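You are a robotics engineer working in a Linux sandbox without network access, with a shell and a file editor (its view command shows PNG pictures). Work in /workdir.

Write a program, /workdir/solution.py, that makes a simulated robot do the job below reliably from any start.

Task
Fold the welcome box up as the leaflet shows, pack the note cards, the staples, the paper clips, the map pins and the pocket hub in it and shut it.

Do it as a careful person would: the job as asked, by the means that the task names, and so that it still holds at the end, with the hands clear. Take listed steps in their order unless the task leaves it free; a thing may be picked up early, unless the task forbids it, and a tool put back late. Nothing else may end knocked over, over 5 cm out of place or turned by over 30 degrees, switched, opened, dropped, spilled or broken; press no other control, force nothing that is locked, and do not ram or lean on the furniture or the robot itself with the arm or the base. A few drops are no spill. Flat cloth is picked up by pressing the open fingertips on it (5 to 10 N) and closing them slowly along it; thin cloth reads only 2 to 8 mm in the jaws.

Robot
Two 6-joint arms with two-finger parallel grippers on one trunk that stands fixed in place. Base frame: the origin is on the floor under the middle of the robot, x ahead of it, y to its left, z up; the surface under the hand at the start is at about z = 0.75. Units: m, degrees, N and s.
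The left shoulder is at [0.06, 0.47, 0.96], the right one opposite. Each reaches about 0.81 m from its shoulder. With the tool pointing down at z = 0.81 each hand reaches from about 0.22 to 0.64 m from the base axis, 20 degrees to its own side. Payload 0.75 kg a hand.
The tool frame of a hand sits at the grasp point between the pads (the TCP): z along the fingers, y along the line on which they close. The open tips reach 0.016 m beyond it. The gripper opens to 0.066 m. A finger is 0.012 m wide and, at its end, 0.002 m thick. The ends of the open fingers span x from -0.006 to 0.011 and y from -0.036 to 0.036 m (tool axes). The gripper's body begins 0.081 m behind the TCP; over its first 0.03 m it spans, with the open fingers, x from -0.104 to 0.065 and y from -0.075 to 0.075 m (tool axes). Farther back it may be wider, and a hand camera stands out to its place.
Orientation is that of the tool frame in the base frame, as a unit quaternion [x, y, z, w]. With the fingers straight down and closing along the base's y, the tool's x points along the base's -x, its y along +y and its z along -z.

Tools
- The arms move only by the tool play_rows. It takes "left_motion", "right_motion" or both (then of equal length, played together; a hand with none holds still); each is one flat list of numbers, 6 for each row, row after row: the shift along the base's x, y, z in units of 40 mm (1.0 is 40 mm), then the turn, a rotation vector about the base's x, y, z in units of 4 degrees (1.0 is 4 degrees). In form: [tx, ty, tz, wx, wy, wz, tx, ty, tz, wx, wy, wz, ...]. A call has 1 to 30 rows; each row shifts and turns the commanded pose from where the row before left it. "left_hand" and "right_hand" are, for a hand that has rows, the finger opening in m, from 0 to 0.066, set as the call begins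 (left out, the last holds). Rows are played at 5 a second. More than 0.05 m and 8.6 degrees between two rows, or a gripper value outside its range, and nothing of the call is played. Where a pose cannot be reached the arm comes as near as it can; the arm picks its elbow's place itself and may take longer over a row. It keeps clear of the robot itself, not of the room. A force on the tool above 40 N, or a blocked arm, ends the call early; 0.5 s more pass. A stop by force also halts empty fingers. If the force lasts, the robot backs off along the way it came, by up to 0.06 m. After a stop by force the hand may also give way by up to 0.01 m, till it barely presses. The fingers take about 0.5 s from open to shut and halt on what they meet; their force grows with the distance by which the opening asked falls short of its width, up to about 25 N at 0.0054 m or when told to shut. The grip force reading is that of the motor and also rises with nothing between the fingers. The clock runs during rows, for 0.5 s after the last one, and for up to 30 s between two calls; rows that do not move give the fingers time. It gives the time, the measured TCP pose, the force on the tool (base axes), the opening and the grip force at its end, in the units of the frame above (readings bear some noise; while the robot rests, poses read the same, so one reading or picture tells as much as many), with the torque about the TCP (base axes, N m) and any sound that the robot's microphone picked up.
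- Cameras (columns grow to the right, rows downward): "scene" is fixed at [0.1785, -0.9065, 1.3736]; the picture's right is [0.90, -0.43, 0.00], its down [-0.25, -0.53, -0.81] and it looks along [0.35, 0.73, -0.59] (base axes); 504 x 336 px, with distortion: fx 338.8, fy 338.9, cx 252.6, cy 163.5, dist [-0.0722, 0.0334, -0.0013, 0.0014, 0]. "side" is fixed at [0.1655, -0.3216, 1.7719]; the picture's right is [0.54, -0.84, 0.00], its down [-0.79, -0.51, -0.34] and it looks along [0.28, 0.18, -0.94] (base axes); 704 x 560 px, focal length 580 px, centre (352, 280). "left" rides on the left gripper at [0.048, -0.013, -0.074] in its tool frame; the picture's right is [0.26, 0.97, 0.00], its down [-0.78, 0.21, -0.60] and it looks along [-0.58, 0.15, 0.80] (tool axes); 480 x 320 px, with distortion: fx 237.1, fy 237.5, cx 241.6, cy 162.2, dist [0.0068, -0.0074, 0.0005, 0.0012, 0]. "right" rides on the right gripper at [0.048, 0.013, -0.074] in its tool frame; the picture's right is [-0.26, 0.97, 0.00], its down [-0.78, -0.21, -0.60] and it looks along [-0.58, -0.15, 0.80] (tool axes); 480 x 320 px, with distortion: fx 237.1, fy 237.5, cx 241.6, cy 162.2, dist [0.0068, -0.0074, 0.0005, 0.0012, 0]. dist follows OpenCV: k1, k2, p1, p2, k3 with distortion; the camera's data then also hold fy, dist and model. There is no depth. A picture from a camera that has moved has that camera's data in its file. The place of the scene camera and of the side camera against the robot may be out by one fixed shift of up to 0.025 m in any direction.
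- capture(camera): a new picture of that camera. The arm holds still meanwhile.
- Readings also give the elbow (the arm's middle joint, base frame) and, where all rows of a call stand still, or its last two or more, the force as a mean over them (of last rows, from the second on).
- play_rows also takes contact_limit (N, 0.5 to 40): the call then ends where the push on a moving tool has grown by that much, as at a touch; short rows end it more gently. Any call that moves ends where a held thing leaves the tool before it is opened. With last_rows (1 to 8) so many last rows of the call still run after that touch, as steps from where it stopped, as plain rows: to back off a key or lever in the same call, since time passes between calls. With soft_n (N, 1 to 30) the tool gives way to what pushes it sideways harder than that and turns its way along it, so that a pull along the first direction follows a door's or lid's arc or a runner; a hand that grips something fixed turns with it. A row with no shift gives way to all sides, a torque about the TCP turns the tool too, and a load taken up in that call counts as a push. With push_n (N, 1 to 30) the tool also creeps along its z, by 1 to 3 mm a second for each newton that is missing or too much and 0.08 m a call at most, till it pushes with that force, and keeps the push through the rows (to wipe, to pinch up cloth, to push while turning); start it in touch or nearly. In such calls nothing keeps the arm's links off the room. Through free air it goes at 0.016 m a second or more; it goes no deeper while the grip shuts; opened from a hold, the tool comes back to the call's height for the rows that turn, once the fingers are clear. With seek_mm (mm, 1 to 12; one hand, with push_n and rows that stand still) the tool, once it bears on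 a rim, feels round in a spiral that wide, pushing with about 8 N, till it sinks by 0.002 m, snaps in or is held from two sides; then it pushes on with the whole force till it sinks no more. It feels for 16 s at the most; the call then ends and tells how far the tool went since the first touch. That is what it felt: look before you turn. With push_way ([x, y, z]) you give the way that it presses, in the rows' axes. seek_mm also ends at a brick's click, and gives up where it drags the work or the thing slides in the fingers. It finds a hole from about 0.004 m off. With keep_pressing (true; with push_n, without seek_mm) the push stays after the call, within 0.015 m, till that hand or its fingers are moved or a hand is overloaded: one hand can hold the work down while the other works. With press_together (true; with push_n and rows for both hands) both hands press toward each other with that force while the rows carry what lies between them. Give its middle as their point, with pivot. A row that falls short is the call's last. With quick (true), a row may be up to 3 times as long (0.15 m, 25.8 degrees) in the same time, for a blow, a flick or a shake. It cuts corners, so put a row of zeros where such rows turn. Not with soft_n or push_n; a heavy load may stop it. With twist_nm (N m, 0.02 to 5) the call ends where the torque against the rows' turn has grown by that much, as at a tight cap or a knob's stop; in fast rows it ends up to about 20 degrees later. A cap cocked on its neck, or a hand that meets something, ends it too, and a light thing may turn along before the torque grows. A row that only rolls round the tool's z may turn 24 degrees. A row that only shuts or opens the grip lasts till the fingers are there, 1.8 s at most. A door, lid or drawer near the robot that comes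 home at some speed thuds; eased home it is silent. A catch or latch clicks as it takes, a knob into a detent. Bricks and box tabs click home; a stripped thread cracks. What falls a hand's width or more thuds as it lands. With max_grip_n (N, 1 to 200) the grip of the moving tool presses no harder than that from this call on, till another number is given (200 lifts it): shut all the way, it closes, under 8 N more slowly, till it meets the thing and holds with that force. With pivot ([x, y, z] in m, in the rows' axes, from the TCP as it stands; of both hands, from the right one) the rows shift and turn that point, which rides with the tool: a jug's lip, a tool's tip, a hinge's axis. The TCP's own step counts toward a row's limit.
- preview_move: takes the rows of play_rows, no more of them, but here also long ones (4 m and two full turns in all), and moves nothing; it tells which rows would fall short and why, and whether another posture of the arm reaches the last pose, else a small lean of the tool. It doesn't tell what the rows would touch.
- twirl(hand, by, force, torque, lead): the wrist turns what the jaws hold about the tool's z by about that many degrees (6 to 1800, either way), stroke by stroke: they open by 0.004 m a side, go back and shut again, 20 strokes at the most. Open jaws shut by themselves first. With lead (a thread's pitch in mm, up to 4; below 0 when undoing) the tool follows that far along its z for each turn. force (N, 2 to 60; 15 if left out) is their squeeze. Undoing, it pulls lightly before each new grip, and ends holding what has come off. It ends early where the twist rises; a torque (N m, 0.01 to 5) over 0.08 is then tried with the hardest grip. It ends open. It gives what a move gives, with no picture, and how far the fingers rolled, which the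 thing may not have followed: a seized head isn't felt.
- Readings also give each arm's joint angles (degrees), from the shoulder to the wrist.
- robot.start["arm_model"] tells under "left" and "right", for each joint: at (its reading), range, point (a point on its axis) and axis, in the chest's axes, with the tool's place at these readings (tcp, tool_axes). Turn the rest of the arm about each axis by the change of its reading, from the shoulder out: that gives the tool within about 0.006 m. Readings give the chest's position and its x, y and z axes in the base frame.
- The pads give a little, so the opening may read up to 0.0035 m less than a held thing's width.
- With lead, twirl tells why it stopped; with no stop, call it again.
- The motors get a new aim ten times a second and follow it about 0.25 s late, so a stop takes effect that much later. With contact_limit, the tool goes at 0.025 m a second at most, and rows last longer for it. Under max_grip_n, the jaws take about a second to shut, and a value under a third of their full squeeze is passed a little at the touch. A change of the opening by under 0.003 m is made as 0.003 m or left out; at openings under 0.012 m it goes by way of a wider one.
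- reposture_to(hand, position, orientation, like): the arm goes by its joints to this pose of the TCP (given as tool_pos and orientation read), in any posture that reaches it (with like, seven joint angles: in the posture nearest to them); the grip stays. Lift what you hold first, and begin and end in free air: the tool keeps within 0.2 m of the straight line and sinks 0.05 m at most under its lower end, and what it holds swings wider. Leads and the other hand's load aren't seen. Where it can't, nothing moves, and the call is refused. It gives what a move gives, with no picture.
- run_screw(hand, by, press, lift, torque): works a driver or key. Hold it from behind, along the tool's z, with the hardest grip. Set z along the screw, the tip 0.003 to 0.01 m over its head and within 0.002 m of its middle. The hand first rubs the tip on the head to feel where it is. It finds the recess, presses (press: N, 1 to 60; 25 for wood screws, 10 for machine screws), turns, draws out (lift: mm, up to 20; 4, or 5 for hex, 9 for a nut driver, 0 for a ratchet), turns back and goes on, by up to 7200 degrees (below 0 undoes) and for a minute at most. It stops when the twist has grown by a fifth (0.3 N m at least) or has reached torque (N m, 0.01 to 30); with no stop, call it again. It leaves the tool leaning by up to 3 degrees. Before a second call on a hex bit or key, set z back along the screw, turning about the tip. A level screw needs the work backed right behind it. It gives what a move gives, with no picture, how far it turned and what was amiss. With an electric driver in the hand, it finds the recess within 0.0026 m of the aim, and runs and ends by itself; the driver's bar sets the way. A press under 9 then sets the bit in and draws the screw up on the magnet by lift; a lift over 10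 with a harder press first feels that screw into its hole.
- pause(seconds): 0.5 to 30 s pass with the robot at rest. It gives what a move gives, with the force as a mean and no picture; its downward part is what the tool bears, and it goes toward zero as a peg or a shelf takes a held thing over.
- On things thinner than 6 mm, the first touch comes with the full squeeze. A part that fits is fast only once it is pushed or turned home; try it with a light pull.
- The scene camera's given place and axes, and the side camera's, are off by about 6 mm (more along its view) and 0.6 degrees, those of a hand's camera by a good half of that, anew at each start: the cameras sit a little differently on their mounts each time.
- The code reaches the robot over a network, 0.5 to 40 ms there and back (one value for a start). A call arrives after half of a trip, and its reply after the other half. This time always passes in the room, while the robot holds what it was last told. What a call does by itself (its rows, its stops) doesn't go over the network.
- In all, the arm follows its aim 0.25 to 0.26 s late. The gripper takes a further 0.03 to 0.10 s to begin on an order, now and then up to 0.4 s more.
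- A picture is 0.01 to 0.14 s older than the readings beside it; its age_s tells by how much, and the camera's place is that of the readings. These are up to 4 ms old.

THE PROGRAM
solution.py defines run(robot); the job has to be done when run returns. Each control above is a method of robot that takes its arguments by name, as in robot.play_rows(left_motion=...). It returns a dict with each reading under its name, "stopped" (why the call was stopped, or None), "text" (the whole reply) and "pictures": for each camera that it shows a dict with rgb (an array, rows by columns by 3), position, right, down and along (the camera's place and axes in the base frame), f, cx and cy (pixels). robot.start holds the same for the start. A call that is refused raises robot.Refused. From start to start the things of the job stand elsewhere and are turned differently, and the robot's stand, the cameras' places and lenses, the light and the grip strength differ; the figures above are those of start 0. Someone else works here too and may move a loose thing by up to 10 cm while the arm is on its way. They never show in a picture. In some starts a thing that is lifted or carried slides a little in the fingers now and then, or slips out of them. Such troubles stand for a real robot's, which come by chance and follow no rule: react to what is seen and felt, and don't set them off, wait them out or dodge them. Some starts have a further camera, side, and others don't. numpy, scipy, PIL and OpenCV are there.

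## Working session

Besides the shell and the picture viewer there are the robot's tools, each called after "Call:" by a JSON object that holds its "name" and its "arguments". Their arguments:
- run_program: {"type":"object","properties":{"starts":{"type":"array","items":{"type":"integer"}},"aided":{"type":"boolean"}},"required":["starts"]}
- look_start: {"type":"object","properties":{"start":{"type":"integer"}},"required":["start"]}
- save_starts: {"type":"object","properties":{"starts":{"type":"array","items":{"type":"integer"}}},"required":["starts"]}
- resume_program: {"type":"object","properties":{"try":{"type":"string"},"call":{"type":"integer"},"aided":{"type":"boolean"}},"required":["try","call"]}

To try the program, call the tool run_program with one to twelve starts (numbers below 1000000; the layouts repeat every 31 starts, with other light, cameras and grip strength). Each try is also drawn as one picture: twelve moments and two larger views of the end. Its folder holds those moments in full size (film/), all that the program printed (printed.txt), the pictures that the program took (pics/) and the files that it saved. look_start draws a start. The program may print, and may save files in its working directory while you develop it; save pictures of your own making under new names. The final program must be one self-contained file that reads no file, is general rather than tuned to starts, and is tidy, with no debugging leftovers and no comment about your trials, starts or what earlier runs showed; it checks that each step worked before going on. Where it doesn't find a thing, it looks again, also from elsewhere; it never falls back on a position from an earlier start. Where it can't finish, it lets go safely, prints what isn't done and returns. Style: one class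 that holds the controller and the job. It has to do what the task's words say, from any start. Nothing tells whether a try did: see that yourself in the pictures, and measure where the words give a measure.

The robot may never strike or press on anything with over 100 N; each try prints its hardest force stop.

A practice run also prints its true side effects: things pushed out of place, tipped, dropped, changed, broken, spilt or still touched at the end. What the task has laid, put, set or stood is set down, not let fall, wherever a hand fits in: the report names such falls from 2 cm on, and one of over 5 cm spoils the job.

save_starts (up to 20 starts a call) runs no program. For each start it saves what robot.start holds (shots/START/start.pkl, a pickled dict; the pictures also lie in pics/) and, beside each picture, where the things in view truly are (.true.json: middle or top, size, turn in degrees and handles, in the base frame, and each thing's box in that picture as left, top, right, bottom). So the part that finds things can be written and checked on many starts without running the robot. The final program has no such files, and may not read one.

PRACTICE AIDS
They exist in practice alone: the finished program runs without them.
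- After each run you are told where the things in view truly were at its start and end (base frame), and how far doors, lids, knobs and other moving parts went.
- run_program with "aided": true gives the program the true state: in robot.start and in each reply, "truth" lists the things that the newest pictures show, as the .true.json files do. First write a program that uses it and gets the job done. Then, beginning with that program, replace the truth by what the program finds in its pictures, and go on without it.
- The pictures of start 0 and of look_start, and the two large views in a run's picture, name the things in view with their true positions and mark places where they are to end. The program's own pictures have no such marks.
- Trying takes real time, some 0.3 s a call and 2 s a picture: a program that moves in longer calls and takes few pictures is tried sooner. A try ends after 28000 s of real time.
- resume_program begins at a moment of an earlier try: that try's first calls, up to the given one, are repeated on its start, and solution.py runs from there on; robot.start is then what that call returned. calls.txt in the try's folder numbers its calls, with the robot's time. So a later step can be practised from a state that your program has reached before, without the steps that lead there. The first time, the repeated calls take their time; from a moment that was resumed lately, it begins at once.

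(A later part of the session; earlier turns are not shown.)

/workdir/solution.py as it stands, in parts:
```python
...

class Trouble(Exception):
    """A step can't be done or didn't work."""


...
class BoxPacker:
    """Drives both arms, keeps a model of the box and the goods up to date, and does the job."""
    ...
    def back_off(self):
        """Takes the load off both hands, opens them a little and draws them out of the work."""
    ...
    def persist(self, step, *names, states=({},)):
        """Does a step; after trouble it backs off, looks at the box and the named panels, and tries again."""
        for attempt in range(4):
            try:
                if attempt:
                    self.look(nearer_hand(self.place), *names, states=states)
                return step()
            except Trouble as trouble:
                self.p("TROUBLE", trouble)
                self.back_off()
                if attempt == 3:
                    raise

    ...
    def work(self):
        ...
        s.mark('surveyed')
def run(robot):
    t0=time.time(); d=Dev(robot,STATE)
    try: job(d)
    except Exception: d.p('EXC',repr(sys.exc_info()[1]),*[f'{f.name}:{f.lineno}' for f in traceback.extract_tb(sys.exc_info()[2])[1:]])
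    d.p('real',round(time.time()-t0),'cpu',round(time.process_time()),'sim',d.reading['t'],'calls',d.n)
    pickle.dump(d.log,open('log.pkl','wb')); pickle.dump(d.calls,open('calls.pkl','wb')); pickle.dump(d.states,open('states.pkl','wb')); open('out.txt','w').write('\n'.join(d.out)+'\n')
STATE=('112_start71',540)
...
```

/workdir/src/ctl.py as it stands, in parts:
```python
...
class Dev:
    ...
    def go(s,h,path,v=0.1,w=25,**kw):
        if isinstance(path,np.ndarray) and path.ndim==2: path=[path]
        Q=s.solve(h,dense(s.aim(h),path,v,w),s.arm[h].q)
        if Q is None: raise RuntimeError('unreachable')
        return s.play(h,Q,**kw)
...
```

```bash
cd /workdir; cat p/6lid.py p/7pack.py; cat v/mock.txt | wc -l
```

```text
    # ------------------------------------------------------------------ the lid

    def lid_point(self, wall, lid, along, off=0.0):
        """A point off the outside of the lid, against the back wall's crease."""
        return rot_y(-rad(wall)) @ ((0.0475, 0, 0) + rot_y(-rad(lid)) @ (along, 0, -BOARD / 2 - off))

    def lift_way(self):
        hinge, ways = self.crease("back wall"), []
        for wing in ("left lid wing", "right lid wing"):
            frame = pose((0.015, 0, 0)) @ inverse(hinge) @ self.crease(wing, 0, True)
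            ways += [Rec(hand=hand, cost=0, grip=frame @ pose((0.022, 0, 0), axes((-1, 0, 0), (0, 0, side)))) for hand, side in product(SHOULDER, (1, -1))]
        return self.best(ways, lambda way, a: tip_at(hinge, rot_y(-a) @ way.grip[:3, 3], rot_y(-a / 2) @ way.grip[:3, :3]),
                         np.linspace([0], rad(42), 8), 0.02, self.holds_at(FLOOR_HOLDS))

    def lift_lid(self):
        """Lifts the lid by a wing, so that it stays clear of the table."""
        way = self.arrange(self.lift_way)
        hand = way.hand
        self.hold_down(way.hold, 16)
        self.travel(hand, way.poses[0] @ pose((0, 0, -0.035)), opening=0.026, max_grip_n=200)
        self.move(hand, way.poses[0], speed=0.06)
        self.stay(hand, opening=0)
        self.move(hand, *way.poses[1:], speed=0.07)
        self.wait(5)
        self.move(hand, *way.poses[:3:-1])
        self.stay(hand, opening=0.025)
        self.move(hand, way.poses[4] @ pose((0, 0, -0.05)))
        self.let_go(way.hold.hand)
        self.angle["back wall"] = 13.0
        self.look(hand, "back wall", "lid")
        if self.angle["back wall"] + self.angle["lid"] < 6:
            raise Trouble("the lid sank back onto the table")

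    def raise_back(self):
        """One finger goes under the lid and raises it, with the back wall, till that stands against the ears."""
        def step(wall, lid, along=0.133, off=0.0):
            x, _, z = self.lid_point(wall, lid, along, off)
            return x, z, 52, WIDE

        wall, lid = self.angle["back wall"], self.angle["lid"]
        steps = [step(wall, lid, 0.2, 0.005), step(wall, lid, 0.17, 0.015), step(wall, lid, off=0.015)]
        steps += [step(a, lid + b) for a, b in zip(np.linspace(wall, 82, 7), np.linspace(6, 14, 7))]
        way = self.arrange(lambda: self.straddle_way("back wall", steps, (0, 35, -35), {"back wall": 87, "lid": lid + 16}))
        self.hold_down(way.hold, 16)
        self.travel(way.hand, self.straddle(way, *steps[0]), 0.9, opening=WIDE, max_grip_n=200)
        self.move(way.hand, *[self.straddle(way, *s) for s in steps[1:]], speed=0.06)
        self.wait(6)
        self.note(way.hand, "raised")
        back = [step(a, lid + 4, off=0.005) for a in (80, 68, 55)] + [step(50, lid, 0.2, 0.03)]
        self.move(way.hand, *[self.straddle(way, *s) for s in back])
        self.angle["back wall"] = 42.0
        self.let_go(way.hold.hand)
        self.look(way.hand, "back wall", "lid")
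        if self.angle["back wall"] < 25:
            raise Trouble("the back wall didn't stay up")

    def on_lid(self, way, wall, lid, along, tilt, off=0.0):
        """The fingertips on the outside of the lid, this far from its crease."""
        point = self.lid_point(wall, lid, along, off + 0.0055 * abs(np.sin(rad(wall + lid + tilt))))
        return tip_at(way.frame, point, rot_y(rad(tilt)) @ rot_x(rad(way.lean)) @ axes((0, 0, -1), (0, way.side, 0)), (0.0025, 0, TIP))

    def sweep_steps(self):
        wall, lid = self.angle["back wall"], self.angle["lid"]
        tilt = np.interp(wall + lid, (60, 150), (70, 33))
        return ([(wall, lid, 0.185 if wall < 55 else 0.13, tilt, 0.03), (wall, lid, 0.13, tilt, 0.012)]
                + [step for step in SWEEP if step[0] + step[1] > wall + lid + 5])

    def backstops(self, name):
        """The ways in which a hand could set its fingertips against the outside of a wall."""
        return [Rec(hand=hand, cost=0.1 * abs(lean), push=-self.crease(name)[:3, 0],
                    down=tip_at(self.crease(name), (0.0053, 0, 0.035), rot_y(rad(45)) @ rot_x(rad(lean)) @ axes((0, 0, -1), (0, side, 0)), (0.0025, 0, TIP)))
                for hand, lean, side in product(SHOULDER, (0, 15, -15, 28, -28), (1, -1))]

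    def on_flap(self, way, lid, flap, tilt, off=0.0):
        """The outer fingertip on the outside of the flap, the other one over the lid."""
        x, _, z = self.lid_point(90, lid, 0.1532, -BOARD / 2) + rot_y(-rad(90 + lid + flap)) @ (0.024, 0, -BOARD / 2 - off)
        return self.straddle(way, -0.1632 - x, z, tilt, 0.04)

    def tuck_steps(self):
        flap = self.angle["lid flap"]
        return ([(46, flap, 14, 0.004), (56, flap, 12, 0.001)] + [(68, a, 9 + 0.07 * (a - 60)) for a in np.linspace(flap, 108, 4)]
                + [(69, 108, 13), (70, 108, 14), (74, 108, 17), (79, 106, 22)])

    def shut_way(self):
        sweeps = [Rec(hand=hand, side=side, lean=lean, frame=self.crease("back wall"), cost=0.1 * abs(lean))
                  for hand, side, lean in product(SHOULDER, (1, -1), (0, 15, -15))]
        way = self.best(sweeps, self.on_lid, self.sweep_steps(), 0.02, self.backstops("front wall"), {"back wall": 90, "lid": 55})
        if way:
            tucks = [Rec(hand=way.hold.hand, side=side, lean=lean, stays=1, frame=self.crease("front wall"), cost=0.2 * abs(lean))
                     for side, lean in product((1, -1), (0, 15, -15))]
            way.tuck = self.best(tucks, self.on_flap, self.tuck_steps(), 0.04, self.backstops("back wall"), {"back wall": np.nan})
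            if way.tuck:
                way.score = min(way.score, way.tuck.score)
                return way

    def sweep_lid(self, way):
        """One hand pushes the lid over while the other keeps the box from sliding away."""
        stop, steps = way.hold, self.sweep_steps()
        self.travel(stop.hand, pose(-0.02 * stop.push) @ stop.down, opening=0.02, max_grip_n=200)
        self.move(stop.hand, stop.down, speed=0.03, force=0.5 * stop.push)
        self.travel(way.hand, way.poses[0], 0.95, opening=0.02, max_grip_n=200)
        for T, (wall, lid, along, *_) in zip(way.poses[1:], steps[1:]):
            self.move(way.hand, T, speed=0.05, force=way.frame[:3, :3] @ rot_y(-rad(wall + lid)) @ (0, 0, min(0.25, 0.02 * (lid - steps[0][1])) / along))
        self.stay(way.hand, 2, force=(0, 0, -4.1))
        self.note(way.hand, "swept")

    def tuck_flap(self, way):
        """One hand takes the lid over, bends its flap in against the other hand behind the box, and lowers it."""
        hand, stop = way.hand, way.hold
        self.move(hand, pose(0.07 * stop.push + (0, 0, 0.02)) @ self.aim(hand), pose(0.11 * stop.push) @ way.poses[0], way.poses[0],
                  opening=0.04, force=(0, 0, 0))
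        self.true_up(hand)
        self.move(hand, *way.poses[1:3], speed=0.04)
        self.move(stop.hand, *[pose((0, 0, z) - 0.012 * stop.push) @ stop.down for z in (0.045, 0)], speed=0.06, force=(0, 0, 0))
        self.true_up(stop.hand)
        self.move(stop.hand, stop.down, speed=0.03)
        squeeze = 0
        for T, bend in zip(way.poses[3:], np.diff([step[1] for step in self.tuck_steps()[2:]])):
            short = (self.tool(hand) - self.aim(hand) - self.tool(stop.hand) + self.aim(stop.hand))[:3, 3] @ stop.push
            squeeze = np.clip(squeeze + 0.07 * bend + 120 * short, 0.1, 10)
            self.stay(stop.hand, 2, force=squeeze * stop.push)
            self.move(hand, T, speed=0.02, force=(0, 0, -1) - squeeze * stop.push)
            self.note(stop.hand, f"short {short * 1000:.1f} f {squeeze:.1f}")
        self.stay(stop.hand, force=(0, 0, 0))
        self.move(hand, self.on_flap(way, 79, 92, 18, 0.002), self.on_flap(way, 82, 90, 10, 0.004), speed=0.02, force=(0, 0, -2))
        self.note(stop.hand, "in")
        self.move(hand, self.straddle(way, -0.003, 0.05, 1, 0.04), speed=0.02, spin=10, force=(0, 0, -7))
        self.wait(6)
        self.note(stop.hand, "down")
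        self.let_go(hand)
        self.move(stop.hand, pose((0, 0, 0.01) - 0.03 * stop.push) @ stop.down)
        self.note(stop.hand, "off")

    def measure_lid(self):
        """The angle of the lid at which its print, seen by both hands, lies in one place."""
        def likeness(angle):
            points = apply(panel_frames(self.place, self.angle | {"lid": angle})["lid"], grid((-0.085, 0.145), (0.085, 0.27), 0.002, 0))
            prints = np.array([sample(cv2.blur(view.rgb[..., 0], (5, 5)) + view.hidden, project(view, points)).ravel() for view in views])
            both = np.isfinite(prints).all(0)
            return np.corrcoef(prints[:, both])[0, 1] if both.mean() > 0.25 else 0

        views = [self.peer(hand, apply(self.place, (0, 0, 0.05)), 0.3, SHOULDER[hand]) for hand in SHOULDER]
        angle = max(range(40, 104), key=likeness)
        self.p("lid", angle, round(likeness(angle), 2), norm(views[0].pose[:3, 3] - views[1].pose[:3, 3]).round(2))
        return angle if likeness(angle) > 0.8 else 40

    def shut(self):
        way = self.arrange(self.shut_way)
        self.p("shut", way.hand, round(way.score))
        self.sweep_lid(way)
        self.angle.update({"back wall": 50.0, "lid": 40.0})
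        self.tuck_flap(way.tuck)
        self.angle.update({"back wall": 88.0, "lid": 91.0})
        if not 84 <= self.measure_lid() <= 99:
            self.angle.update({"back wall": 55.0, "lid": 50.0})
            raise Trouble("the lid sprang open again")

    # ------------------------------------------------------------------ the goods

    def in_box(self, T):
        return outside(apply(inverse(self.place), T[:3, 3]), (-0.1, -0.075, -1), (0.1, 0.08, 1)) < 0

    def resting(self, T):
        """The level pose under this one, on the box's floor, the tray or the table."""
        on_tray = outside(apply(inverse(self.tray), T[:3, 3])[:2], -TRAY[:2], TRAY[:2]) < 0
        return pose((*T[:2, 3], TABLE + (BOARD if self.in_box(T) else 0.004 * on_tray)), rot_z(heading(T)))

    def spot(self, view, name, near, reach):
        """Where one of the goods shows in a picture, or None."""
        found = find_good(view, GOODS[name], self.resting(near), reach)
        self.score = found.score
        if found.score > (0.42 if self.in_box(found.pose) else 0.55 if GOODS[name].colour else 0.61):
            self.goods[name] = self.resting(found.pose)
            return self.goods[name]

    def seek(self, name):
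        """Looks for one of the goods where it was, on the tray, in the box and between them."""
        ends = [self.tray @ pose((0, y, 0)) for y in (0.08, -0.08)]
        for distance, reach in ((0.28, 0.13), (0.38, 0.22)):
            for near in (self.goods.get(name, self.tray), *ends, self.place, blend(self.tray, self.place, 0.5)):
                with suppress(Trouble):
                    view = self.peer(nearer_hand(self.tray), near[:3, 3], distance, near[:3, 3])
                    if [self.spot(view, other, near, reach) for other in (name, *GOODS.keys() - self.goods.keys() - {name})][0] is not None:
                        return
        raise Trouble(f"the {name} can't be found")

    def grips(self, name, turns, most):
        """The grips on one of the goods, in its own frame, that a hand reaches with ease."""
        grips = []
        for hand, turn, tilt, lean in product(SHOULDER, turns, (0, 10, -10, 18, -18, 30, -30, 42, -42), (0, 10, -10)):
            grip = tip_at(pose(R=rot_z(rad(turn))), (-0.00022 * tilt, 0, 0.004 + 0.00008 * abs(tilt) + 0.0002 * abs(lean)),
                          rot_x(rad(lean)) @ rot_y(rad(tilt)) @ DOWN, (0.0025, 0, TIP))
            strain = -ease(joints_for(hand, self.goods[name] @ grip))
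            if abs(tilt) <= most and strain < 15:
                grips.append(Rec(hand=hand, grip=grip, cost=0.6 * strain + 0.03 * abs(tilt) + 0.4 * abs(lean)))
        return grips

    def carry_way(self, name, grips, goals):
        """To take one of the goods by one of these grips to one of these goals, given with their costs."""
        least = min((grip.cost for grip in grips), default=0)
        ways = [Rec(hand=grip.hand, grip=grip.grip, goal=goal, cost=grip.cost - least + cost) for grip, (cost, goal) in product(grips, goals)]
        return self.best(ways, lambda way, s, z: pose((0, 0, z)) @ blend(self.goods[name], way.goal, s) @ way.grip,
                         [(0, 0.035), (0.25, 0.064), (0.6, 0.064), (1, 0.064), (1, 0.026), (1, 0 if self.in_box(goals[0][1]) else 0.026)], 0.022, touch=TABLE + 0.03)

    def carry(self, name, way):
        hand, width = way.hand, np.abs(way.grip[:2, 1]) @ GOODS[name].size[:2]
        was = self.goods.pop(name)
        self.travel(hand, was @ way.grip @ pose((0, 0, -0.07)), opening=WIDE, max_grip_n=200)
        now = self.spot(self.snap(hand), name, was, 0.007)
        if now is None or norm(now[:3, 3] - was[:3, 3]) > 0.015 or norm(now - was) > 0.3:
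            raise Trouble(f"the {name} moved")
        self.move(hand, pose((0, 0, 0.024)) @ now @ way.grip, opening=width + 0.018)
        self.true_up(hand)
        self.move(hand, now @ way.grip, speed=0.04)
        self.set_down.discard(name)
        self.stay(hand, 3, opening=0, max_grip_n=9)
        self.await_jaws(hand)
        self.note(hand, "gripped")
        for path in (way.poses[:1], way.poses[1:5], [pose((0, 0, -0.001)) @ way.goal @ way.grip]):
            if abs(self.opening(hand) - width) > 0.006:
                raise Trouble(f"the {name} slipped")
            self.move(hand, *path, speed=0.1 if len(path) > 1 else 0.04)
            self.note(hand, "carried")
            if len(path) > 1:
                self.true_up(hand)
        self.stay(hand, 2, opening=width + 0.005)
        self.goods[name] = way.goal
        self.set_down.add(name)
        self.move(hand, way.poses[3], speed=0.06)

    def is_packed(self, name):
        """Tells whether one of the goods was set down in the box, clear of where the lid's wings and flap go."""
        corners = np.array(list(product((-0.5, 0.5), (-0.5, 0.5), [0]))) * GOODS[name].size
        corners = apply(inverse(self.place) @ self.goods[name], corners)
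        return name in self.set_down and outside(corners, (-0.089, -0.067, -1), (0.089, 0.08, 1)).max() < 0

    def bring_nearer(self, name):
        """Sets one of the goods down on a free spot of the tray where the hands get at it better."""
        goals = []
        for x, y, turn in product((-0.035, 0.035), np.linspace(-0.1, 0.1, 7), rad(range(0, 360, 30))):
            T = self.resting(self.tray @ pose((x, y, 0), rot_z(turn)))
            if all(norm(T[:3, 3] - there[:3, 3]) > 0.065 for other, there in self.goods.items() if other != name):
                goals.append((40 * norm(T[:2, 3] - (0.3, 0)) + 12 * abs((T[:3, 3] - SHOULDER[nearer_hand(T)]) @ T[:3, 1]), T))
        way = self.carry_way(name, self.grips(name, range(0, 360, 90 if GOODS[name].size[0] < 0.06 else 180), 42), goals)
        if not way:
            raise Trouble(f"the {name} can't be reached")
        self.carry(name, way)

    def packing_way(self, name):
        x, y = GOODS[name].berth
        grips = self.grips(name, (0, 180), 18 if y < 0 else 42)
        if not grips:
            raise Trouble(f"the {name} can't be gripped")
        return self.arrange(lambda: self.carry_way(name, grips, [(0, self.place @ pose((x, y, BOARD), rot_z(turn))) for turn in rad([90, -90])]))

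    def pack(self, name):
        """Puts one of the goods in its place in the box."""
        self.seek(name)
        if self.is_packed(name):
            return
        try:
            way = self.packing_way(name)
        except Trouble:
            self.bring_nearer(name)
            way = self.packing_way(name)
        self.p("carry", way.hand, round(way.score), deg(way.grip[:2, 2]).round())
        self.carry(name, way)
        if self.spot(self.look(way.hand), name, way.goal, 0.02) is None or not self.is_packed(name):
            raise Trouble(f"the {name} didn't come to lie in the box")
5
```

```bash
cd /workdir; cat p/3see.py; cat mm; cat m1.py
```

```text
    # ------------------------------------------------------------------ seeing

    def snap(self, camera):
        """A new picture; one from a hand gets its true place, and the fingers are blanked out."""
        view = view_of(self.call("capture", camera=camera)["pictures"][camera])
        if camera in self.arm:
            view.hand, view.q, view.read = camera, self.read_joints(camera), view.pose
            view.seat = inverse(self.read_pose(camera)) @ view.read
            points = hand_points(round(self.opening(camera), 3))[0]
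            for side in (1, -1):
                finger = apply(self.read_pose(camera), points[(side * points[:, 1] >= 0) & (points[:, 2] > -0.06)])
                cv2.fillConvexPoly(view.hidden, cv2.convexHull(np.int32(project(view, finger))), np.nan)
            view.shade, view.pose = view.shade + view.hidden, self.true_camera(view)
        return view

    def true_camera(self, view):
        arm = self.arm[view.hand]
        return arm.mount @ forward(view.hand, view.q + arm.offset) @ inverse(forward(view.hand, view.q)) @ view.read @ arm.eye

    def viewpoints(self, hand, target, distances, swings=(0,)):
        """Joint angles at which the hand's camera sees a point of the room past the fingers."""
        found = []
        for distance, tilt, swing, roll in product(distances, (-15, 5, 25, 40, 52), swings, range(-150, 151, 30)):
            q = joints_for(hand, leaning(hand, target, tilt, roll, swing) @ pose((0, 0, TIP - distance)) @ inverse(SIGHT))
            easy = joint_room(q) > 15 and q[4] > rad(20) and (abs(q[:4]) < rad([75, 90, 135, 110])).all()
            if easy and self.room(hand, [q], WIDE) > 0.025:
                found.append(q)
        return found

    def peer(self, hand, target, distance, above, tried=()):
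        """A picture of a point from as nearly above another as the arm easily gets, in a posture unlike the tried views'."""
        options = [q for q in self.viewpoints(hand, target, (distance, distance + 0.06)) if all(norm(q - view.q) > 0.8 for view in tried)]
        if not options:
            raise Trouble(f"the {hand} hand gets no new view")
        q = min(options, key=lambda q: norm(q - self.arm[hand].q) + 8 * norm((forward(hand, q) @ SIGHT)[:2, 3] - above[:2]))
        self.travel(hand, forward(hand, q), opening=WIDE, max_grip_n=200)
        return self.snap(hand)

    def survey(self):
        """Finds the blank, and learns from pictures of it how far the joints and the hands' cameras are off."""
        for hand in SHOULDER:
            self.sync(hand)
        for attempt in range(3):
            for hand in SHOULDER:
                self.park(hand)
            scene = self.snap("side" if attempt == 1 and "side" in self.robot.start["pictures"] else "scene")
            places = [pose((0.45, 0, TABLE), rot_z(rad(a))) for a in range(0, 360, 2)]
            self.place = search_box(scene, places, self.angle, np.array([0.2, 0.45]), 0.004)[0]
            views = [view for hand in SHOULDER for view in self.circle_blank(hand)]
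            if self.calibrate(views):
                rough = search_box(scene, [self.place], self.angle, 0.06, 0.004)[0]
                scene.pose = self.place @ inverse(rough) @ scene.pose
                scene.pose = fit_box(scene, self.place, self.angle, doubts_of(0.01, 0.5, 0, 0)).camera
                self.map_table(views + [scene])
                return self.map_table(views + [scene, self.peer(nearer_hand(self.tray), self.tray[:3, 3], 0.36, self.tray[:3, 3])])
        raise Trouble("the blank isn't to be found")

    def circle_blank(self, hand):
        """Pictures of the flat blank from postures that are far apart."""
        target = min(apply(self.place, [(0, -0.03, 0), (0, 0.06, 0)]), key=lambda point: norm(point - SHOULDER[hand]))
        options = [q for q in self.viewpoints(hand, target, (0.28, 0.38, 0.45), (-60, 0, 60)) if forward(hand, q)[2, 3] > TABLE + 0.17]
        chosen, views = options[:1], []
        while 0 < len(chosen) < 8:
            chosen.append(max(options, key=lambda q: norm((q - chosen) * (1, 1, 1, 1, 1, 0.6), axis=1).min()))
        for q in sorted(chosen, key=lambda q: q[5]):
            with suppress(Trouble):
                self.travel(hand, forward(hand, q), opening=WIDE)
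                views.append(self.snap(hand))
        self.park(hand)
        return views

    def place_view(self, view):
        """Works out from where against the flat blank a picture was taken; tells whether that came out clearly."""
        view.pose = self.true_camera(view)
        places = [self.place @ pose((0, 0, z), rot_matrix(rad(turn)))
                  for z, *turn in product((0, -0.013, 0.013), (0, -3.5, 3.5), (0, -3.5, 3.5), range(-8, 9, 2))]
        view.pose = self.place @ inverse(search_box(view, places, self.angle, 0.09, 0.003)[0]) @ view.pose
        for _ in range(2):
            fit = fit_box(view, self.place, self.angle, doubts_of(0.02, 3.5, 0, 0))
            view.pose = fit.camera
        spread = np.linalg.inv(fit.known[:6, :6] + np.eye(6)) + np.diag(doubts_of(0.0007, 0.13, 0, 0)[:6] ** 2)
        view.from_blank, view.trust = inverse(self.place) @ fit.camera, np.linalg.cholesky(np.linalg.inv(spread))
        return fit.hits > 35 and fit.share > 0.58

    def calibrate(self, views):
        """Fits the arms' mounts and zero errors, the cameras' seats and the blank's place; tells whether the pictures agree."""
        def misses(x):
            self.place = rough @ pose((*0.03 * x[:2], 0), rot_z(0.03 * x[2]))
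            for (hand, arm), own in zip(self.arm.items(), x[3:].reshape(2, 6, 3)):
                arm.offset = np.r_[0.012 * own[0], 0.04 * own[1]]
                arm.eye = pose((0.004, 0.004, 0.006) * own[2], rot_matrix(0.006 * own[3]))
                arm.mount = pose(SHOULDER[hand] + (0.007, 0.007, 0.003) * own[4], rot_matrix(0.006 * own[5])) @ pose(-SHOULDER[hand])
            errors = [inverse(self.place @ view.from_blank) @ self.true_camera(view) for view in placed]
            return np.reshape([np.r_[E[:3, 3], rot_vector(E[:3, :3])] @ view.trust for E, view in zip(errors, placed)], (-1, 6))

        def all_misses(x):
            return np.r_[x, misses(x).ravel(), np.ravel([project(own[0], CORNERS, own[0].seat @ self.arm[own[0].hand].eye) - pixels
                                                         for own, pixels in zip(by_hand, corners)])]

        rough, placed = self.place, []
        by_hand = [own for own in ([view for view in views if view.hand == hand] for hand in SHOULDER) if len(own) > 3]
        corners = [finger_corners(own) for own in by_hand]
        for _ in range(2):
            placed += [view for view in views if not any(view is other for other in placed) and self.place_view(view)]
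            while placed:
                off = norm(misses(least_squares(all_misses, np.zeros(39), method="lm").x), axis=1)
                if off.max() < 7:
                    break
                del placed[off.argmax()]
        self.p("cal", *off.round().astype(int))
        for view in views:
            view.pose = self.true_camera(view)
        return all(sum(view.hand == hand for view in placed) >= 5 for hand in SHOULDER)

    def map_table(self, views):
        """Finds the table's near edge and the tray: what is dark from everywhere isn't the table's top."""
        cell, low = 0.004, np.array([0.1, -0.7])
        points = grid(low, (0.85, 0.7), cell)
        around = apply(self.place, grid((-0.13, -0.16), (0.13, 0.3), 0.01, 0))
        lights, ys = [], np.linspace(-0.6, 0.3, 90)
        for view in views:
            white = view.rgb.min(2)
            level = max(np.percentile(np.nan_to_num(sample(white, project(view, around))), 88), np.percentile(white, 88))
            lights.append(sample(white, project(view, points)) / level)
        light, lights = np.fmax.reduce(lights), np.float32(lights)
        steps = np.clip(np.log((lights[:, 2:] + 0.01) / (lights[:, :-2] + 0.01)), -0.1, 0.15) * (np.minimum(lights[:, 2:], lights[:, :-2]) > 0.3)
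        steps = np.nansum(steps, 0)                       # only an edge at the table's height is at one place in all views
        steps -= gaussian_filter1d(steps, 3, axis=0)
        steps *= outside(apply(inverse(self.place), points[1:-1]), (-0.15, -0.16, -1), (0.15, 0.29, 1)) > 0.005

        def rise(line):
            return np.nansum(sample(steps, np.dstack([ys - low[1], np.polyval(line, ys) - low[0] - cell]) / cell))

        self.near_limit = ys, np.polyval(max(product(np.arange(-0.2, 0.22, 0.005), np.arange(0.08, self.place[0, 3] - 0.05, 0.002)), key=rise), ys)
        self.light = steps, rise
        dark = np.float32(light < 0.65) * (points[..., 0] > np.interp(points[..., 1], *self.near_limit))
        spots, window = [], grid((-0.2, -0.2), (0.201, 0.201), cell, 0)
        for turn in rad(range(0, 180, 2)):
            gap = outside(window @ rot_z(turn), -TRAY, TRAY)
            match = cv2.filter2D(dark, -1, np.float32(np.clip(-gap / 0.006, -1, 1) * (gap < 0.02)))
            match = cv2.blur(match, (5, 5)) * (norm(points - self.place[:3, 3], axis=2) < 0.5) * (points[..., 0] < 0.62)
            spots.append((match.max(), pose(points.reshape(-1, 3)[match.argmax()], rot_z(turn))))
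        self.tray = max(spots, key=lambda spot: spot[0])[1]
        self.light += light,

        # The table is known to be free as far back as the blank and the tray lie.
        blank = apply(self.place, grid((-0.149, -0.16), (0.15, 0.3), 0.0149, 0)).reshape(-1, 3)
        taken = np.vstack([blank, apply(self.tray, grid(-TRAY[:2] - 0.03, TRAY[:2] + 0.03, 0.01, 0)).reshape(-1, 3)])
        self.far_limit = ys, [np.max(taken[:, 0] + 0.03 - 0.6 * abs(taken[:, 1] - y), initial=max(0.555, x + 0.33)) for y, x in zip(*self.near_limit)]

    def track(self, view, expected, names, reach, earlier=None):
        """Fits the box to a picture, starting with and without the named panels, which may stand otherwise than expected."""
        places = [self.place @ pose(R=rot_z(a)) for a in np.arange(-6 * reach, 6.01 * reach, 0.025)]
        fits = []
        for angles in (expected, expected | dict.fromkeys(names, np.nan))[:1 + bool(names)]:
            loose = {name: 0.2 if angle == 0 else 2 for name, angle in angles.items()}
            place = search_box(view, places, angles, reach, 0.002)[0]
            view.place, angles = fit_box(view, place, angles, doubts_of(0.0006, 0.1, 0.005, 2, [*loose.values()])).place, dict(expected)
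            for name in names:
                def clarity(angle):
                    return (sum(find_edges(one, one.pose, one.place, angles | {name: angle}, 2.5).clarity for one in (view, earlier) if one)
                            - 0.02 * abs(angle - expected[name]))

                least = max(-50 if "ear" in name else -3, angles[name] - 80)
                angles[name] = max(np.arange(least, min(125, angles[name] + 35), 2.0), key=clarity)
                loose[name] = 2 if face_on(view, angles, name) else 8
            fits.append(fit_box(view, view.place, angles, doubts_of(0.0006, 0.1, 0.005, 2, [*loose.values()])))
        fit = max(fits, key=lambda fit: fit.hits * fit.share)
        fit.sure = (fit.share > 0.6 and fit.hits > 20 and fit.doubts[6:8].max() < 0.0015
                    and all(doubt < (3.5 if angle > 55 else 7) for doubt, angle in zip(fit.doubts[9:], fit.angles.values())))
        fit.angles |= {name: angle for name, angle in expected.items() if name not in names and not 0 < angle < 75}
        return fit

    def sight(self, hand, target, above, names, states, earlier=None):
        """A view of the box, with the place and the angles that it shows; in doubt, from elsewhere too."""
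        views = []
        for distance, reach in ((0.3, 0.035), (0.3, 0.06), (0.38, 0.13), (0.33, 0.13), (0.27, 0.13))[:2 if earlier else 5]:
            views.append(view := self.peer(hand, target, distance, above, views))
            for reach in sorted({reach, max(reach, 0.08)}):
                fit = max((self.track(view, self.angle | state, names, reach, earlier) for state in states), key=lambda fit: fit.hits * fit.share)
                if fit.share > 0.68:
                    break
            if fit.sure:
                view.place, view.angles = fit.place, fit.angles
                return view
        raise Trouble("the box can't be made out")

    def look(self, hand, *names, states=({},)):
        """Finds the box again, how the named panels stand and which state it is in."""
        frames = panel_frames(self.place, self.angle)
        target = np.mean([apply(frames[name], np.mean(PANELS[name].extent, 0)) for name in ("floor", *names[:1])], 0)
        above = apply(self.crease(names[0], 0, True), (0.04 if "ear" in names[0] else 0.17, 0, 0)) if names else target
        view = self.sight(hand, target, above, names, states)
        self.place = view.place
        if names and face_on(view, view.angles, names[0]):
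            toward = partial(bearing, view, view.angles, names[0])
            eyes = [(hand, (forward(hand, q) @ SIGHT)[:3, 3]) for hand in SHOULDER for q in self.viewpoints(hand, target, (0.3, 0.36))]
            hand, eye = min(eyes, key=lambda eye: toward(eye[1]) @ toward())
            with suppress(Trouble):
                slanted = self.sight(hand, target, eye, names, states, view)
                view.angles |= {name: slanted.angles[name] for name in names}
        self.angle = view.angles
        return view
#!/usr/bin/env python3
import re
for l in open('/workdir/v/mock.txt'):
    if l[0]!='N': print(l.strip() if 'FAIL' in l else ' '.join([l.split(':')[0],f"sh{l.count('>')}",*[f"{seg[0]}>{w}" for seg in l.split('|')[1:] for w in re.findall(r' ([lr]\d\d)',seg) if int(w[1:])>12],l.split()[-1]]),end=' ; ' if 'FAIL' not in l else '\n')
from mock import *
import copy
Mock.survey=lambda s:None
Mock.measure_lid=lambda s:[s.peer(h,apply(s.place,(0,0,0.05)),0.3,SHOULDER[h]) for h in SHOULDER] and 90
def p(s,*a):
    if a[0]=='TROUBLE': s.out.append('/'.join(f.name for f in traceback.extract_tb(a[1].__traceback__)[1:])); save(s,'F'); raise a[1]
    if a[0]=='NOT DONE': s.out.append('FAIL '+str(a[1])[:25])
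def save(s,k): pickle.dump({a:v for a,v in s.__dict__.items() if a not in('robot','reading') and not callable(v)},open(f'v/st{s.out[0].split(":")[0]}{k}.pkl','wb'))
def load(n,k):
    m=Mock(n); m.__dict__.update(pickle.load(open(f'v/st{n}{k}.pkl','rb'))); m.out=m.out[:1]; return m
def mark(s,w): k=w.split()[2][:3].upper(); s.out.append('|'+k[0]); save(s,k)
Mock.p=p; Mock.mark=mark
if __name__=='__main__': main(lambda d:d.work())
```

```bash
cd /workdir; cat > fin <<'E'
#!/usr/bin/env python3
import glob,re,sys,py_compile
t=''.join(open(f).read() for f in sorted(glob.glob('/workdir/p/[0-9]*.py')))
t=''.join(l for l in t.splitlines(True) if not re.match(r'\s*self\.(p\(|note\(|mark\(|light\b|score\b)',l))
t=t.replace('''class Trouble(Exception):
    """A step can't be done or didn't work."""
''','')
t=t.replace('''            except Trouble as trouble:
                self.back_off()''','''            except Trouble:
                self.back_off()''')
t=re.sub(r'\bTrouble\b','RuntimeError',t)
t=re.sub(r'\n{4,}','\n\n\n',t).rstrip()+'\n\n\ndef run(robot):\n    BoxPacker(robot).work()\n'
out=sys.argv[1] if sys.argv[1:] else '/workdir/solution.py'
open(out,'w').write(t); py_compile.compile(out,doraise=True)
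L=t.splitlines(); print(len(L),'lines; >120:',sum(len(l)>120 for l in L),'>140:',sum(len(l)>140 for l in L))
E
chmod +x fin; ./fin v/final.py; python3 -m pyflakes v/final.py; which black ruff yapf autopep8; cat v/mock.txt | wc -l; cat p/1see.py
```

```text
1702 lines; >120: 112 >140: 23
8


def blank_edges():
    """Short pieces of the blank's outline, creases and slots; fold names the panel that a crease turns."""
    pieces, names = [], list(PANELS)
    lines = [("floor", (x, -0.0765), (x + 0.034, -0.0765), True) for x in (-0.073, 0.039)]
    lines += [(name, a, b, False) for name, panel in PANELS.items() for a, b in zip(panel.outline, np.roll(panel.outline, -1, 0))]
    for name, a, b, slot in lines:
        run = np.subtract(b, a)
        n, out = round(norm(run) / 0.014), unit((run[1], -run[0]))
        for middle in (a + run * (i + 0.5) / n for i in range(n)):
            beside = [other for other, panel in PANELS.items() if name in (panel.parent, other) or other == PANELS[name].parent
                      if cv2.pointPolygonTest(np.float32(panel.outline), tuple(middle + 0.001 * out), False) > 0]
            fold = -1 if slot or not beside else max(names.index(name), names.index(beside[0]))
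            pieces.append((names.index(name), fold, slot, (*middle, BOARD / 2), (*run / n, 0), (*out, 0)))
    return Rec(**{key: np.array(column) for key, column in zip(("panel", "fold", "slot", "middle", "run", "out"), zip(*pieces))})


def view_of(picture):
    """A picture without distortion, with its camera and the logarithm of its brightness where that isn't black."""
    K = np.array([[picture["f"], 0, picture["cx"]], [0, picture.get("fy", picture["f"]), picture["cy"]], [0, 0, 1]])
    rgb = cv2.undistort(picture["rgb"], K, np.array(picture.get("dist", np.zeros(5)), float)).astype(np.float32)
    grey = rgb @ np.float32([0.2, 0.35, 0.45])
    black = cv2.morphologyEx(np.uint8(cv2.blur(grey, (3, 3)) < 0.27 * np.percentile(grey, 85)), cv2.MORPH_OPEN, np.ones((7, 7)))
    shade = np.where(cv2.dilate(black, np.ones((5, 5))), np.nan, np.log(grey + 8))
    R = Rotation.from_matrix(np.c_[picture["right"], picture["down"], picture["along"]]).as_matrix()
    return Rec(rgb=rgb, shade=shade, hidden=np.zeros_like(grey), K=K, pose=pose(picture["position"], R))


def project(view, points, camera=None):
    rays = apply(inverse(view.pose if camera is None else camera), points) @ view.K.T
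    return rays[..., :2] / np.maximum(rays[..., 2:], 1e-3)


def sample(image, pixels):
    values = cv2.remap(image, np.float32(pixels).reshape(len(pixels), -1, 2), None, cv2.INTER_LINEAR, borderValue=[np.nan] * 3)
    return values.reshape(pixels.shape[:-1] + image.shape[2:])


def grid(low, high, cell, z=TABLE):
    """Points of a level plane, with x by rows and y by columns."""
    return np.stack(np.meshgrid(*(np.arange(a, b, cell) for a, b in zip(low, high)), [z], indexing="ij"), -1)[:, :, 0]


def on_panels(place, angles, panels, points):
    frames = np.array(list(panel_frames(place, angles).values()))[panels]
    return np.einsum("nij,nj->ni", frames[:, :3, :3], points) + frames[:, :3, 3]


def edges_in_sight(eye, place, angles):
    """The pieces of edge that show from a point: as a dark line, as the end of the white, or as a change of shade."""
    frames = panel_frames(place, angles)
    eyes = np.array([apply(inverse(frame), eye) for frame in frames.values()])
    ray = eyes[EDGES.panel] - EDGES.middle
    outward, folds = (ray * EDGES.out).sum(1), np.array([*angles.values(), 90])[EDGES.fold]
    cut = (EDGES.fold < 0) & ~EDGES.slot & (outward > 0.35 * abs(ray[:, 2]))
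    point = EDGES.middle + np.outer(~cut * np.sign(ray[:, 2]), (0, 0, BOARD / 2))
    room = on_panels(place, angles, EDGES.panel, point)
    groove = (abs(folds) <= 35) & (EDGES.fold == EDGES.panel) & (ray[:, 2] > 0) & (point[:, 1] > -0.08)
    shows = (groove | (abs(folds) > 35)) & np.isfinite(room[:, 0])
    for panel, frame, there in zip(PANELS.values(), frames.values(), eyes):
        local = apply(inverse(frame), room)
        share = (BOARD / 2 - local[:, 2]) / (there[2] - local[:, 2] + 1e-9)
        through = local + share[:, None] * (there - local)
        shows &= ~((abs(share - 0.5) < 0.5) & (outside(through, *panel.extent) < 0) & (abs(local[:, 2] - BOARD / 2) > 1e-5))
    kind = np.select((cut | EDGES.slot, groove, (EDGES.fold < 0) & (apply(inverse(place), room)[:, 2] < 0.008)), (LINE, GROOVE, RIM), STEP)
    return Rec(panel=EDGES.panel[shows], point=point[shows], run=EDGES.run[shows], out=EDGES.out[shows], kind=kind[shows],
               free=EDGES.fold[shows] < 0)


def bearing(view, angles, name, eye=None):
    """The way from a panel's edge to the camera or another eye, in the panel's axes; along its crease counts less."""
    frame = panel_frames(view.place, angles)[name] @ PANELS[name].crease
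    return unit((apply(inverse(frame), view.pose[:3, 3] if eye is None else eye) - (0.045, 0, 0)) * (1, 0.7, 1))


def face_on(view, angles, name):
    """Tells whether a panel is seen so squarely that its angle hardly shows."""
    return abs(bearing(view, angles, name)[2]) > 0.87


def edge_maps(shade):
    """How strongly each kind of edge shows in a picture, for sixteen directions across it."""
    known = np.float32(np.isfinite(shade))
    smooth = cv2.GaussianBlur(np.nan_to_num(shade), (0, 0), 1.1) / (cv2.GaussianBlur(known, (0, 0), 1.1) + 1e-6)
    known, maps = cv2.erode(known, np.ones((3, 3))), []
    for a in np.arange(16) * np.pi / 8:
        def across(image):
            return np.tensordot(np.float32([np.cos(a), np.sin(a)]), np.gradient(image), 1)

        u, v = np.tensordot(rot_z(-a)[:2, :2], np.mgrid[-4:5, -4:5], 1)
        kernel = np.exp(-2 * u ** 2) * (abs(v) < 4.1)
        slope = cv2.filter2D(across(smooth), -1, kernel / kernel.sum())
        maps.append([cv2.dilate(np.clip(strength * known, 0, 1), np.ones((2, 2))) for strength in (30 * across(slope), -35 * slope, 20 * abs(slope))])
    maps = np.float32(maps)
    return np.float32([[m - cv2.blur(m, (21, 21)) * known for m in kinds] for kinds in maps])


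def search_box(view, places, angles, reach, cell):
    """Tries places of the box with all level shifts within reach; gives the best one and its score."""
    eye, low = view.pose[:3, 3], places[0][:2, 3] - reach - 0.37
    maps = edge_maps(sample(view.shade, project(view, grid(low, places[0][:2, 3] + reach + 0.37, cell))))
    shifts, best = [np.arange(-r, r, cell) for r in np.broadcast_to(reach, 2)], (-1, None)
    for place in places:
        seen = edges_in_sight(eye, place, angles)
        middle, end, out = (on_panels(place, angles, seen.panel, seen.point + d) for d in (0, seen.run, 0.001 * seen.out))
        scale = (eye[2] - TABLE) / np.maximum(eye[2] - middle[:, 2], 0.02)
        middle, end, out = (eye[:2] + (p - eye)[:, :2] * (eye[2] - TABLE) / np.maximum(eye[2] - p[:, 2:], 0.02) for p in (middle, end, out))
        normal = (end - middle) @ [[0, 1], [-1, 0]]
        normal *= np.sign((normal * (out - middle)).sum(1))[:, None]
        way = np.round(np.arctan2(normal[:, 1], normal[:, 0]) * 8 / np.pi).astype(int) % 16
        rows, columns = (np.clip((middle[:, k, None] + np.outer(scale, shifts[k]) - low[k]) / cell + 1, 0, maps.shape[2 + k] - 1).astype(int) for k in (0, 1))
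        rows = ((way * 3 + seen.kind % 3)[:, None] * maps.shape[2] + rows) * maps.shape[3]
        score = np.tensordot(np.float32(WEIGHT[seen.kind]), maps.take(rows[:, :, None] + columns[:, None]), 1)
        i, j = np.unravel_index(score.argmax(), score.shape)
        if score[i, j] > best[0]:
            best = score[i, j], pose((shifts[0][i], shifts[1][j], 0)) @ place
    return best[::-1]


def find_edges(view, camera, place, angles, reach):
    """Looks up to reach pixels across each piece of edge; gives where it is found and how clearly."""
    seen = edges_in_sight(camera[:3, 3], place, angles)
    middle, end, out = (project(view, on_panels(place, angles, seen.panel, seen.point + d), camera) for d in (0, 0.1 * seen.run, 0.001 * seen.out))
    normal = (end - middle) @ [[0, 1], [-1, 0]]
    normal *= (np.where((normal * (out - middle)).sum(1) < 0, -1, 1) / (norm(normal, axis=1) + 1e-9))[:, None]
    steps = np.arange(-reach - 5, reach + 5.1, 0.5)
    profile = sample(view.shade, middle[:, None, None] + steps[:, None, None] * normal[:, None, None]
                     + np.linspace(-4.5, 4.5, 9)[:, None] * (end - middle)[:, None, None]).mean(2)
    slope = np.gradient(gaussian_filter1d(profile, 1.5, truncate=2.5), axis=1)
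    narrow, wide = (np.gradient(gaussian_filter1d(slope, width, truncate=2), axis=1) for width in (1.5, 3.5))
    strength = np.choose(seen.kind[:, None], (110 * narrow, -70 * slope, 70 * abs(slope), 550 * wide))
    a, b, c = strength[:, 9:-11], strength[:, 10:-10], strength[:, 11:-9]
    rating = np.where((b > a) & (b >= c), np.minimum(b, 2) * np.exp(-(steps[10:-10] / reach) ** 2), 0)
    k, n = rating.argmax(1), np.arange(len(rating))
    shift = steps[10 + k] + np.nan_to_num(0.25 * (a - c) / np.minimum(a - 2 * b + c, -1e-6))[n, k].clip(-0.5, 0.5)
    seen.normal, seen.pixel, seen.open = normal, middle + shift[:, None] * normal, np.isfinite(b[:, b.shape[1] // 2])
    apart = middle[:, None] - middle
    alone = seen.open / np.exp(-(apart ** 2).sum(2) / 30 - (apart * normal).sum(2) ** 2 / 9).sum(1)
    seen.worth = alone * WEIGHT[seen.kind]
    seen.weight = seen.worth * np.where(rating[n, k] > 0, np.clip(1.3 * b[n, k] - 0.3, 0, 1), 0)
    found = np.nan_to_num(b[n, k] * np.exp(-(shift / reach) ** 2)) * (rating[n, k] > 0)
    seen.clarity = (alone * seen.free) @ (np.minimum(found, 1) - 0.4 + (seen.kind == LINE) * np.clip(found / 2 - 1, 0, 1))
    return seen


def finger_corners(views):
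    """The pixels of the open fingertips' inner corners: the fingers are what is dark in all of a hand's pictures."""
    light, view = np.max([view.rgb.mean(2) / np.percentile(view.rgb, 85) for view in views], 0), views[0]
    corners = []
    for corner in CORNERS:
        near, beyond = project(view, [corner, corner * (1.2, 0.96, 1)], view.seat)
        pixels = grid(near - 30, near + 30, 0.25)[..., :2]
        pixels = pixels[sample(light, pixels) < 0.62]
        corners.append(pixels[np.argsort(pixels @ (beyond - near))[-12:]].mean(0) if len(pixels) else near)
    return np.array(corners)


def doubts_of(camera_shift, camera_turn, box_shift, box_turn, angles=0):
    """How far each value of a fit may be off, from metres and degrees."""
    return 1e-6 + np.r_[[camera_shift] * 3, [rad(camera_turn)] * 3, box_shift, box_shift, rad(box_turn), np.broadcast_to(angles, len(PANELS))]


def fit_box(view, place, angles, doubts):
    """Fits the camera (6 values), the box's place (3) and its angles to the edges in a picture, each within its doubt."""
    def state(x):
        x = x * doubts
        return (view.pose @ pose(x[:3], rot_matrix(x[3:6])), place @ pose((*x[6:8], 0), rot_z(x[8])),
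                {name: a + d for (name, a), d in zip(angles.items(), x[9:])})

    def misses(x):
        camera, *box = state(x)
        return ((project(view, on_panels(*box, seen.panel, seen.point), camera) - seen.pixel) * seen.normal).sum(1)

    x, ones = np.zeros(len(doubts)), np.eye(len(doubts))
    for reach in (7, 5, 4, 3, 2.5, 2.5):
        seen = find_edges(view, *state(x), reach)
        miss = misses(x)
        slopes, step = np.array([(misses(x + 0.01 * d) - miss) * 100 for d in ones]).T, 0 * x
        for width in (0.6, 0.35, 0.25, 0.25):
            weight = 2 * seen.weight ** 2 / (1 + ((miss + slopes @ step) / (width * reach)) ** 2) ** 2
            known = slopes.T * weight @ slopes
            step = -np.linalg.solve(known + ones, slopes.T @ (weight * miss) + x)
        x = x + step
    camera, place, angles = state(x)
    hits = seen.weight * (abs(miss + slopes @ step) < 1)
    return Rec(camera=camera, place=place, angles=angles, known=known / np.outer(doubts, doubts), seen=seen, miss=miss + slopes @ step,
               doubts=doubts * np.sqrt(np.diag(np.linalg.inv(known + ones))), hits=hits.sum(),
               share=hits.sum() / (seen.worth.sum() + 1e-6))


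def looks_like(view, colour):
    """The logarithm of a picture's colours, and how well each pixel has this hue, or is dark and has none."""
    logs = np.log(view.rgb / np.percentile(view.rgb, 90, axis=(0, 1)) + 0.08) + view.hidden[..., None]
    hue = cv2.blur(np.nan_to_num(logs - logs.mean(2, keepdims=True)), (3, 3))
    if colour is None:
        logs[cv2.dilate(cv2.blur(norm(hue, axis=2), (3, 3)), np.ones((7, 7))) > 0.27] = np.nan
        return np.float32(logs), np.float32(logs.mean(2) < -0.35)
    return np.float32(logs), np.float32(np.clip(25 * (hue @ unit(colour) - 0.8 * norm(hue, axis=2)) - 0.6, 0, 1))


def find_good(view, good, near, reach):
    """Looks for a block's edges and colour within reach of a pose, in its plane; gives a score up to 1 and the block's pose."""
    logs, match = looks_like(view, good.colour)

    def best_shift(frame, reach, cell):
        def flat(image, z):
            onto = view.K @ (inverse(view.pose) @ frame)[:3] @ [[0, cell, -n * cell], [cell, 0, -n * cell], [0, 0, z], [0, 0, 1]]
            return cv2.warpPerspective(image, onto, (2 * n + 1,) * 2, flags=cv2.INTER_LINEAR | cv2.WARP_INVERSE_MAP, borderValue=[np.nan] * 3)

        def edges(image, axis):
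            order, piece = 1 - 2 * axis, round(0.008 / cell) * 2 + 1
            slope = norm(cv2.blur(np.nan_to_num(np.gradient(image, axis=axis)), (piece, 1)[::order]), axis=2)
            return cv2.blur(slope / (slope + 0.1), (2 * halves[1 - axis] - piece, 1)[::order])

        n, halves, score = int((reach + good.size[0] / 2) / cell), [round(size / 2 / cell) for size in good.size[:2]], 0
        top, foot, eye = flat(logs, good.size[2]), flat(logs, 0), apply(inverse(frame), view.pose[:3, 3])
        for axis, half in enumerate(halves):
            upper, lower = edges(top, axis), edges(foot, axis)
            for side in (1, -1):
                shows = np.expand_dims(np.clip((side * (eye[axis] - np.arange(-n, n + 1) * cell) - half * cell) / 0.04, 0, 0.5), 1 - axis)
                score = score + np.roll(upper + shows * (lower - upper), -side * half, axis) / 4
        if good.colour is None:                           # it hardly shows on the tray but for a light line of print
            line = cv2.blur(np.nan_to_num(top.mean(2)), (round(0.004 / cell) + 1, round(0.006 / cell) * 2 + 1))
            line = np.maximum(0, line - np.max([np.roll(line, round(aside / cell), 1) for aside in (-0.011, -0.006, 0.006, 0.011)], 0))
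            score = 0.9 * score + 0.4 * np.min([np.roll(line / (line + 0.1), round(along / cell), 0) for along in (-0.01, 0, 0.01)], 0)
        score *= np.minimum(1, 1.6 * cv2.blur(np.nan_to_num(flat(match, good.size[2])), (2 * halves[1] - 3, 2 * halves[0] - 3)))
        score -= 0.03 * np.add.outer(*[(np.arange(-n, n + 1) * cell / reach) ** 2] * 2)
        return Rec(score=score.max(), pose=frame @ pose((*(np.array(np.unravel_index(score.argmax(), score.shape)) - n) * cell, 0)))

    for turns, cell in ((range(-90, 90, 4), 0.002), (range(-4, 5), 0.001)):
        found = max((best_shift(near @ pose(R=rot_z(turn)), reach, cell) for turn in rad(turns)), key=lambda found: found.score)
        near, reach = found.pose, 0.008
    return found


LINE, RIM, STEP, GROOVE = range(4)
WEIGHT = np.array([1, 1, 0.45, 0.6])
PANELS = blank_panels()
EDGES = blank_edges()
DOWN = axes((0, 0, -1), (0, 1, 0))
SIGHT = pose((0.048, 0, -0.074), rot_y(rad(-18)))         # the middle of what a hand's camera sees past the fingers
CORNERS = np.array([(0.0078, y, TIP) for y in (-0.0333, 0.0333)])
python3.13: No module named pyflakes
which: no black in (/usr/local/sbin:/usr/local/bin:/usr/sbin:/usr/bin:/sbin:/bin)
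which: no ruff in (/usr/local/sbin:/usr/local/bin:/usr/sbin:/usr/bin:/sbin:/bin)
which: no yapf in (/usr/local/sbin:/usr/local/bin:/usr/sbin:/usr/bin:/sbin:/bin)
which: no autopep8 in (/usr/local/sbin:/usr/local/bin:/usr/sbin:/usr/bin:/sbin:/bin)
```

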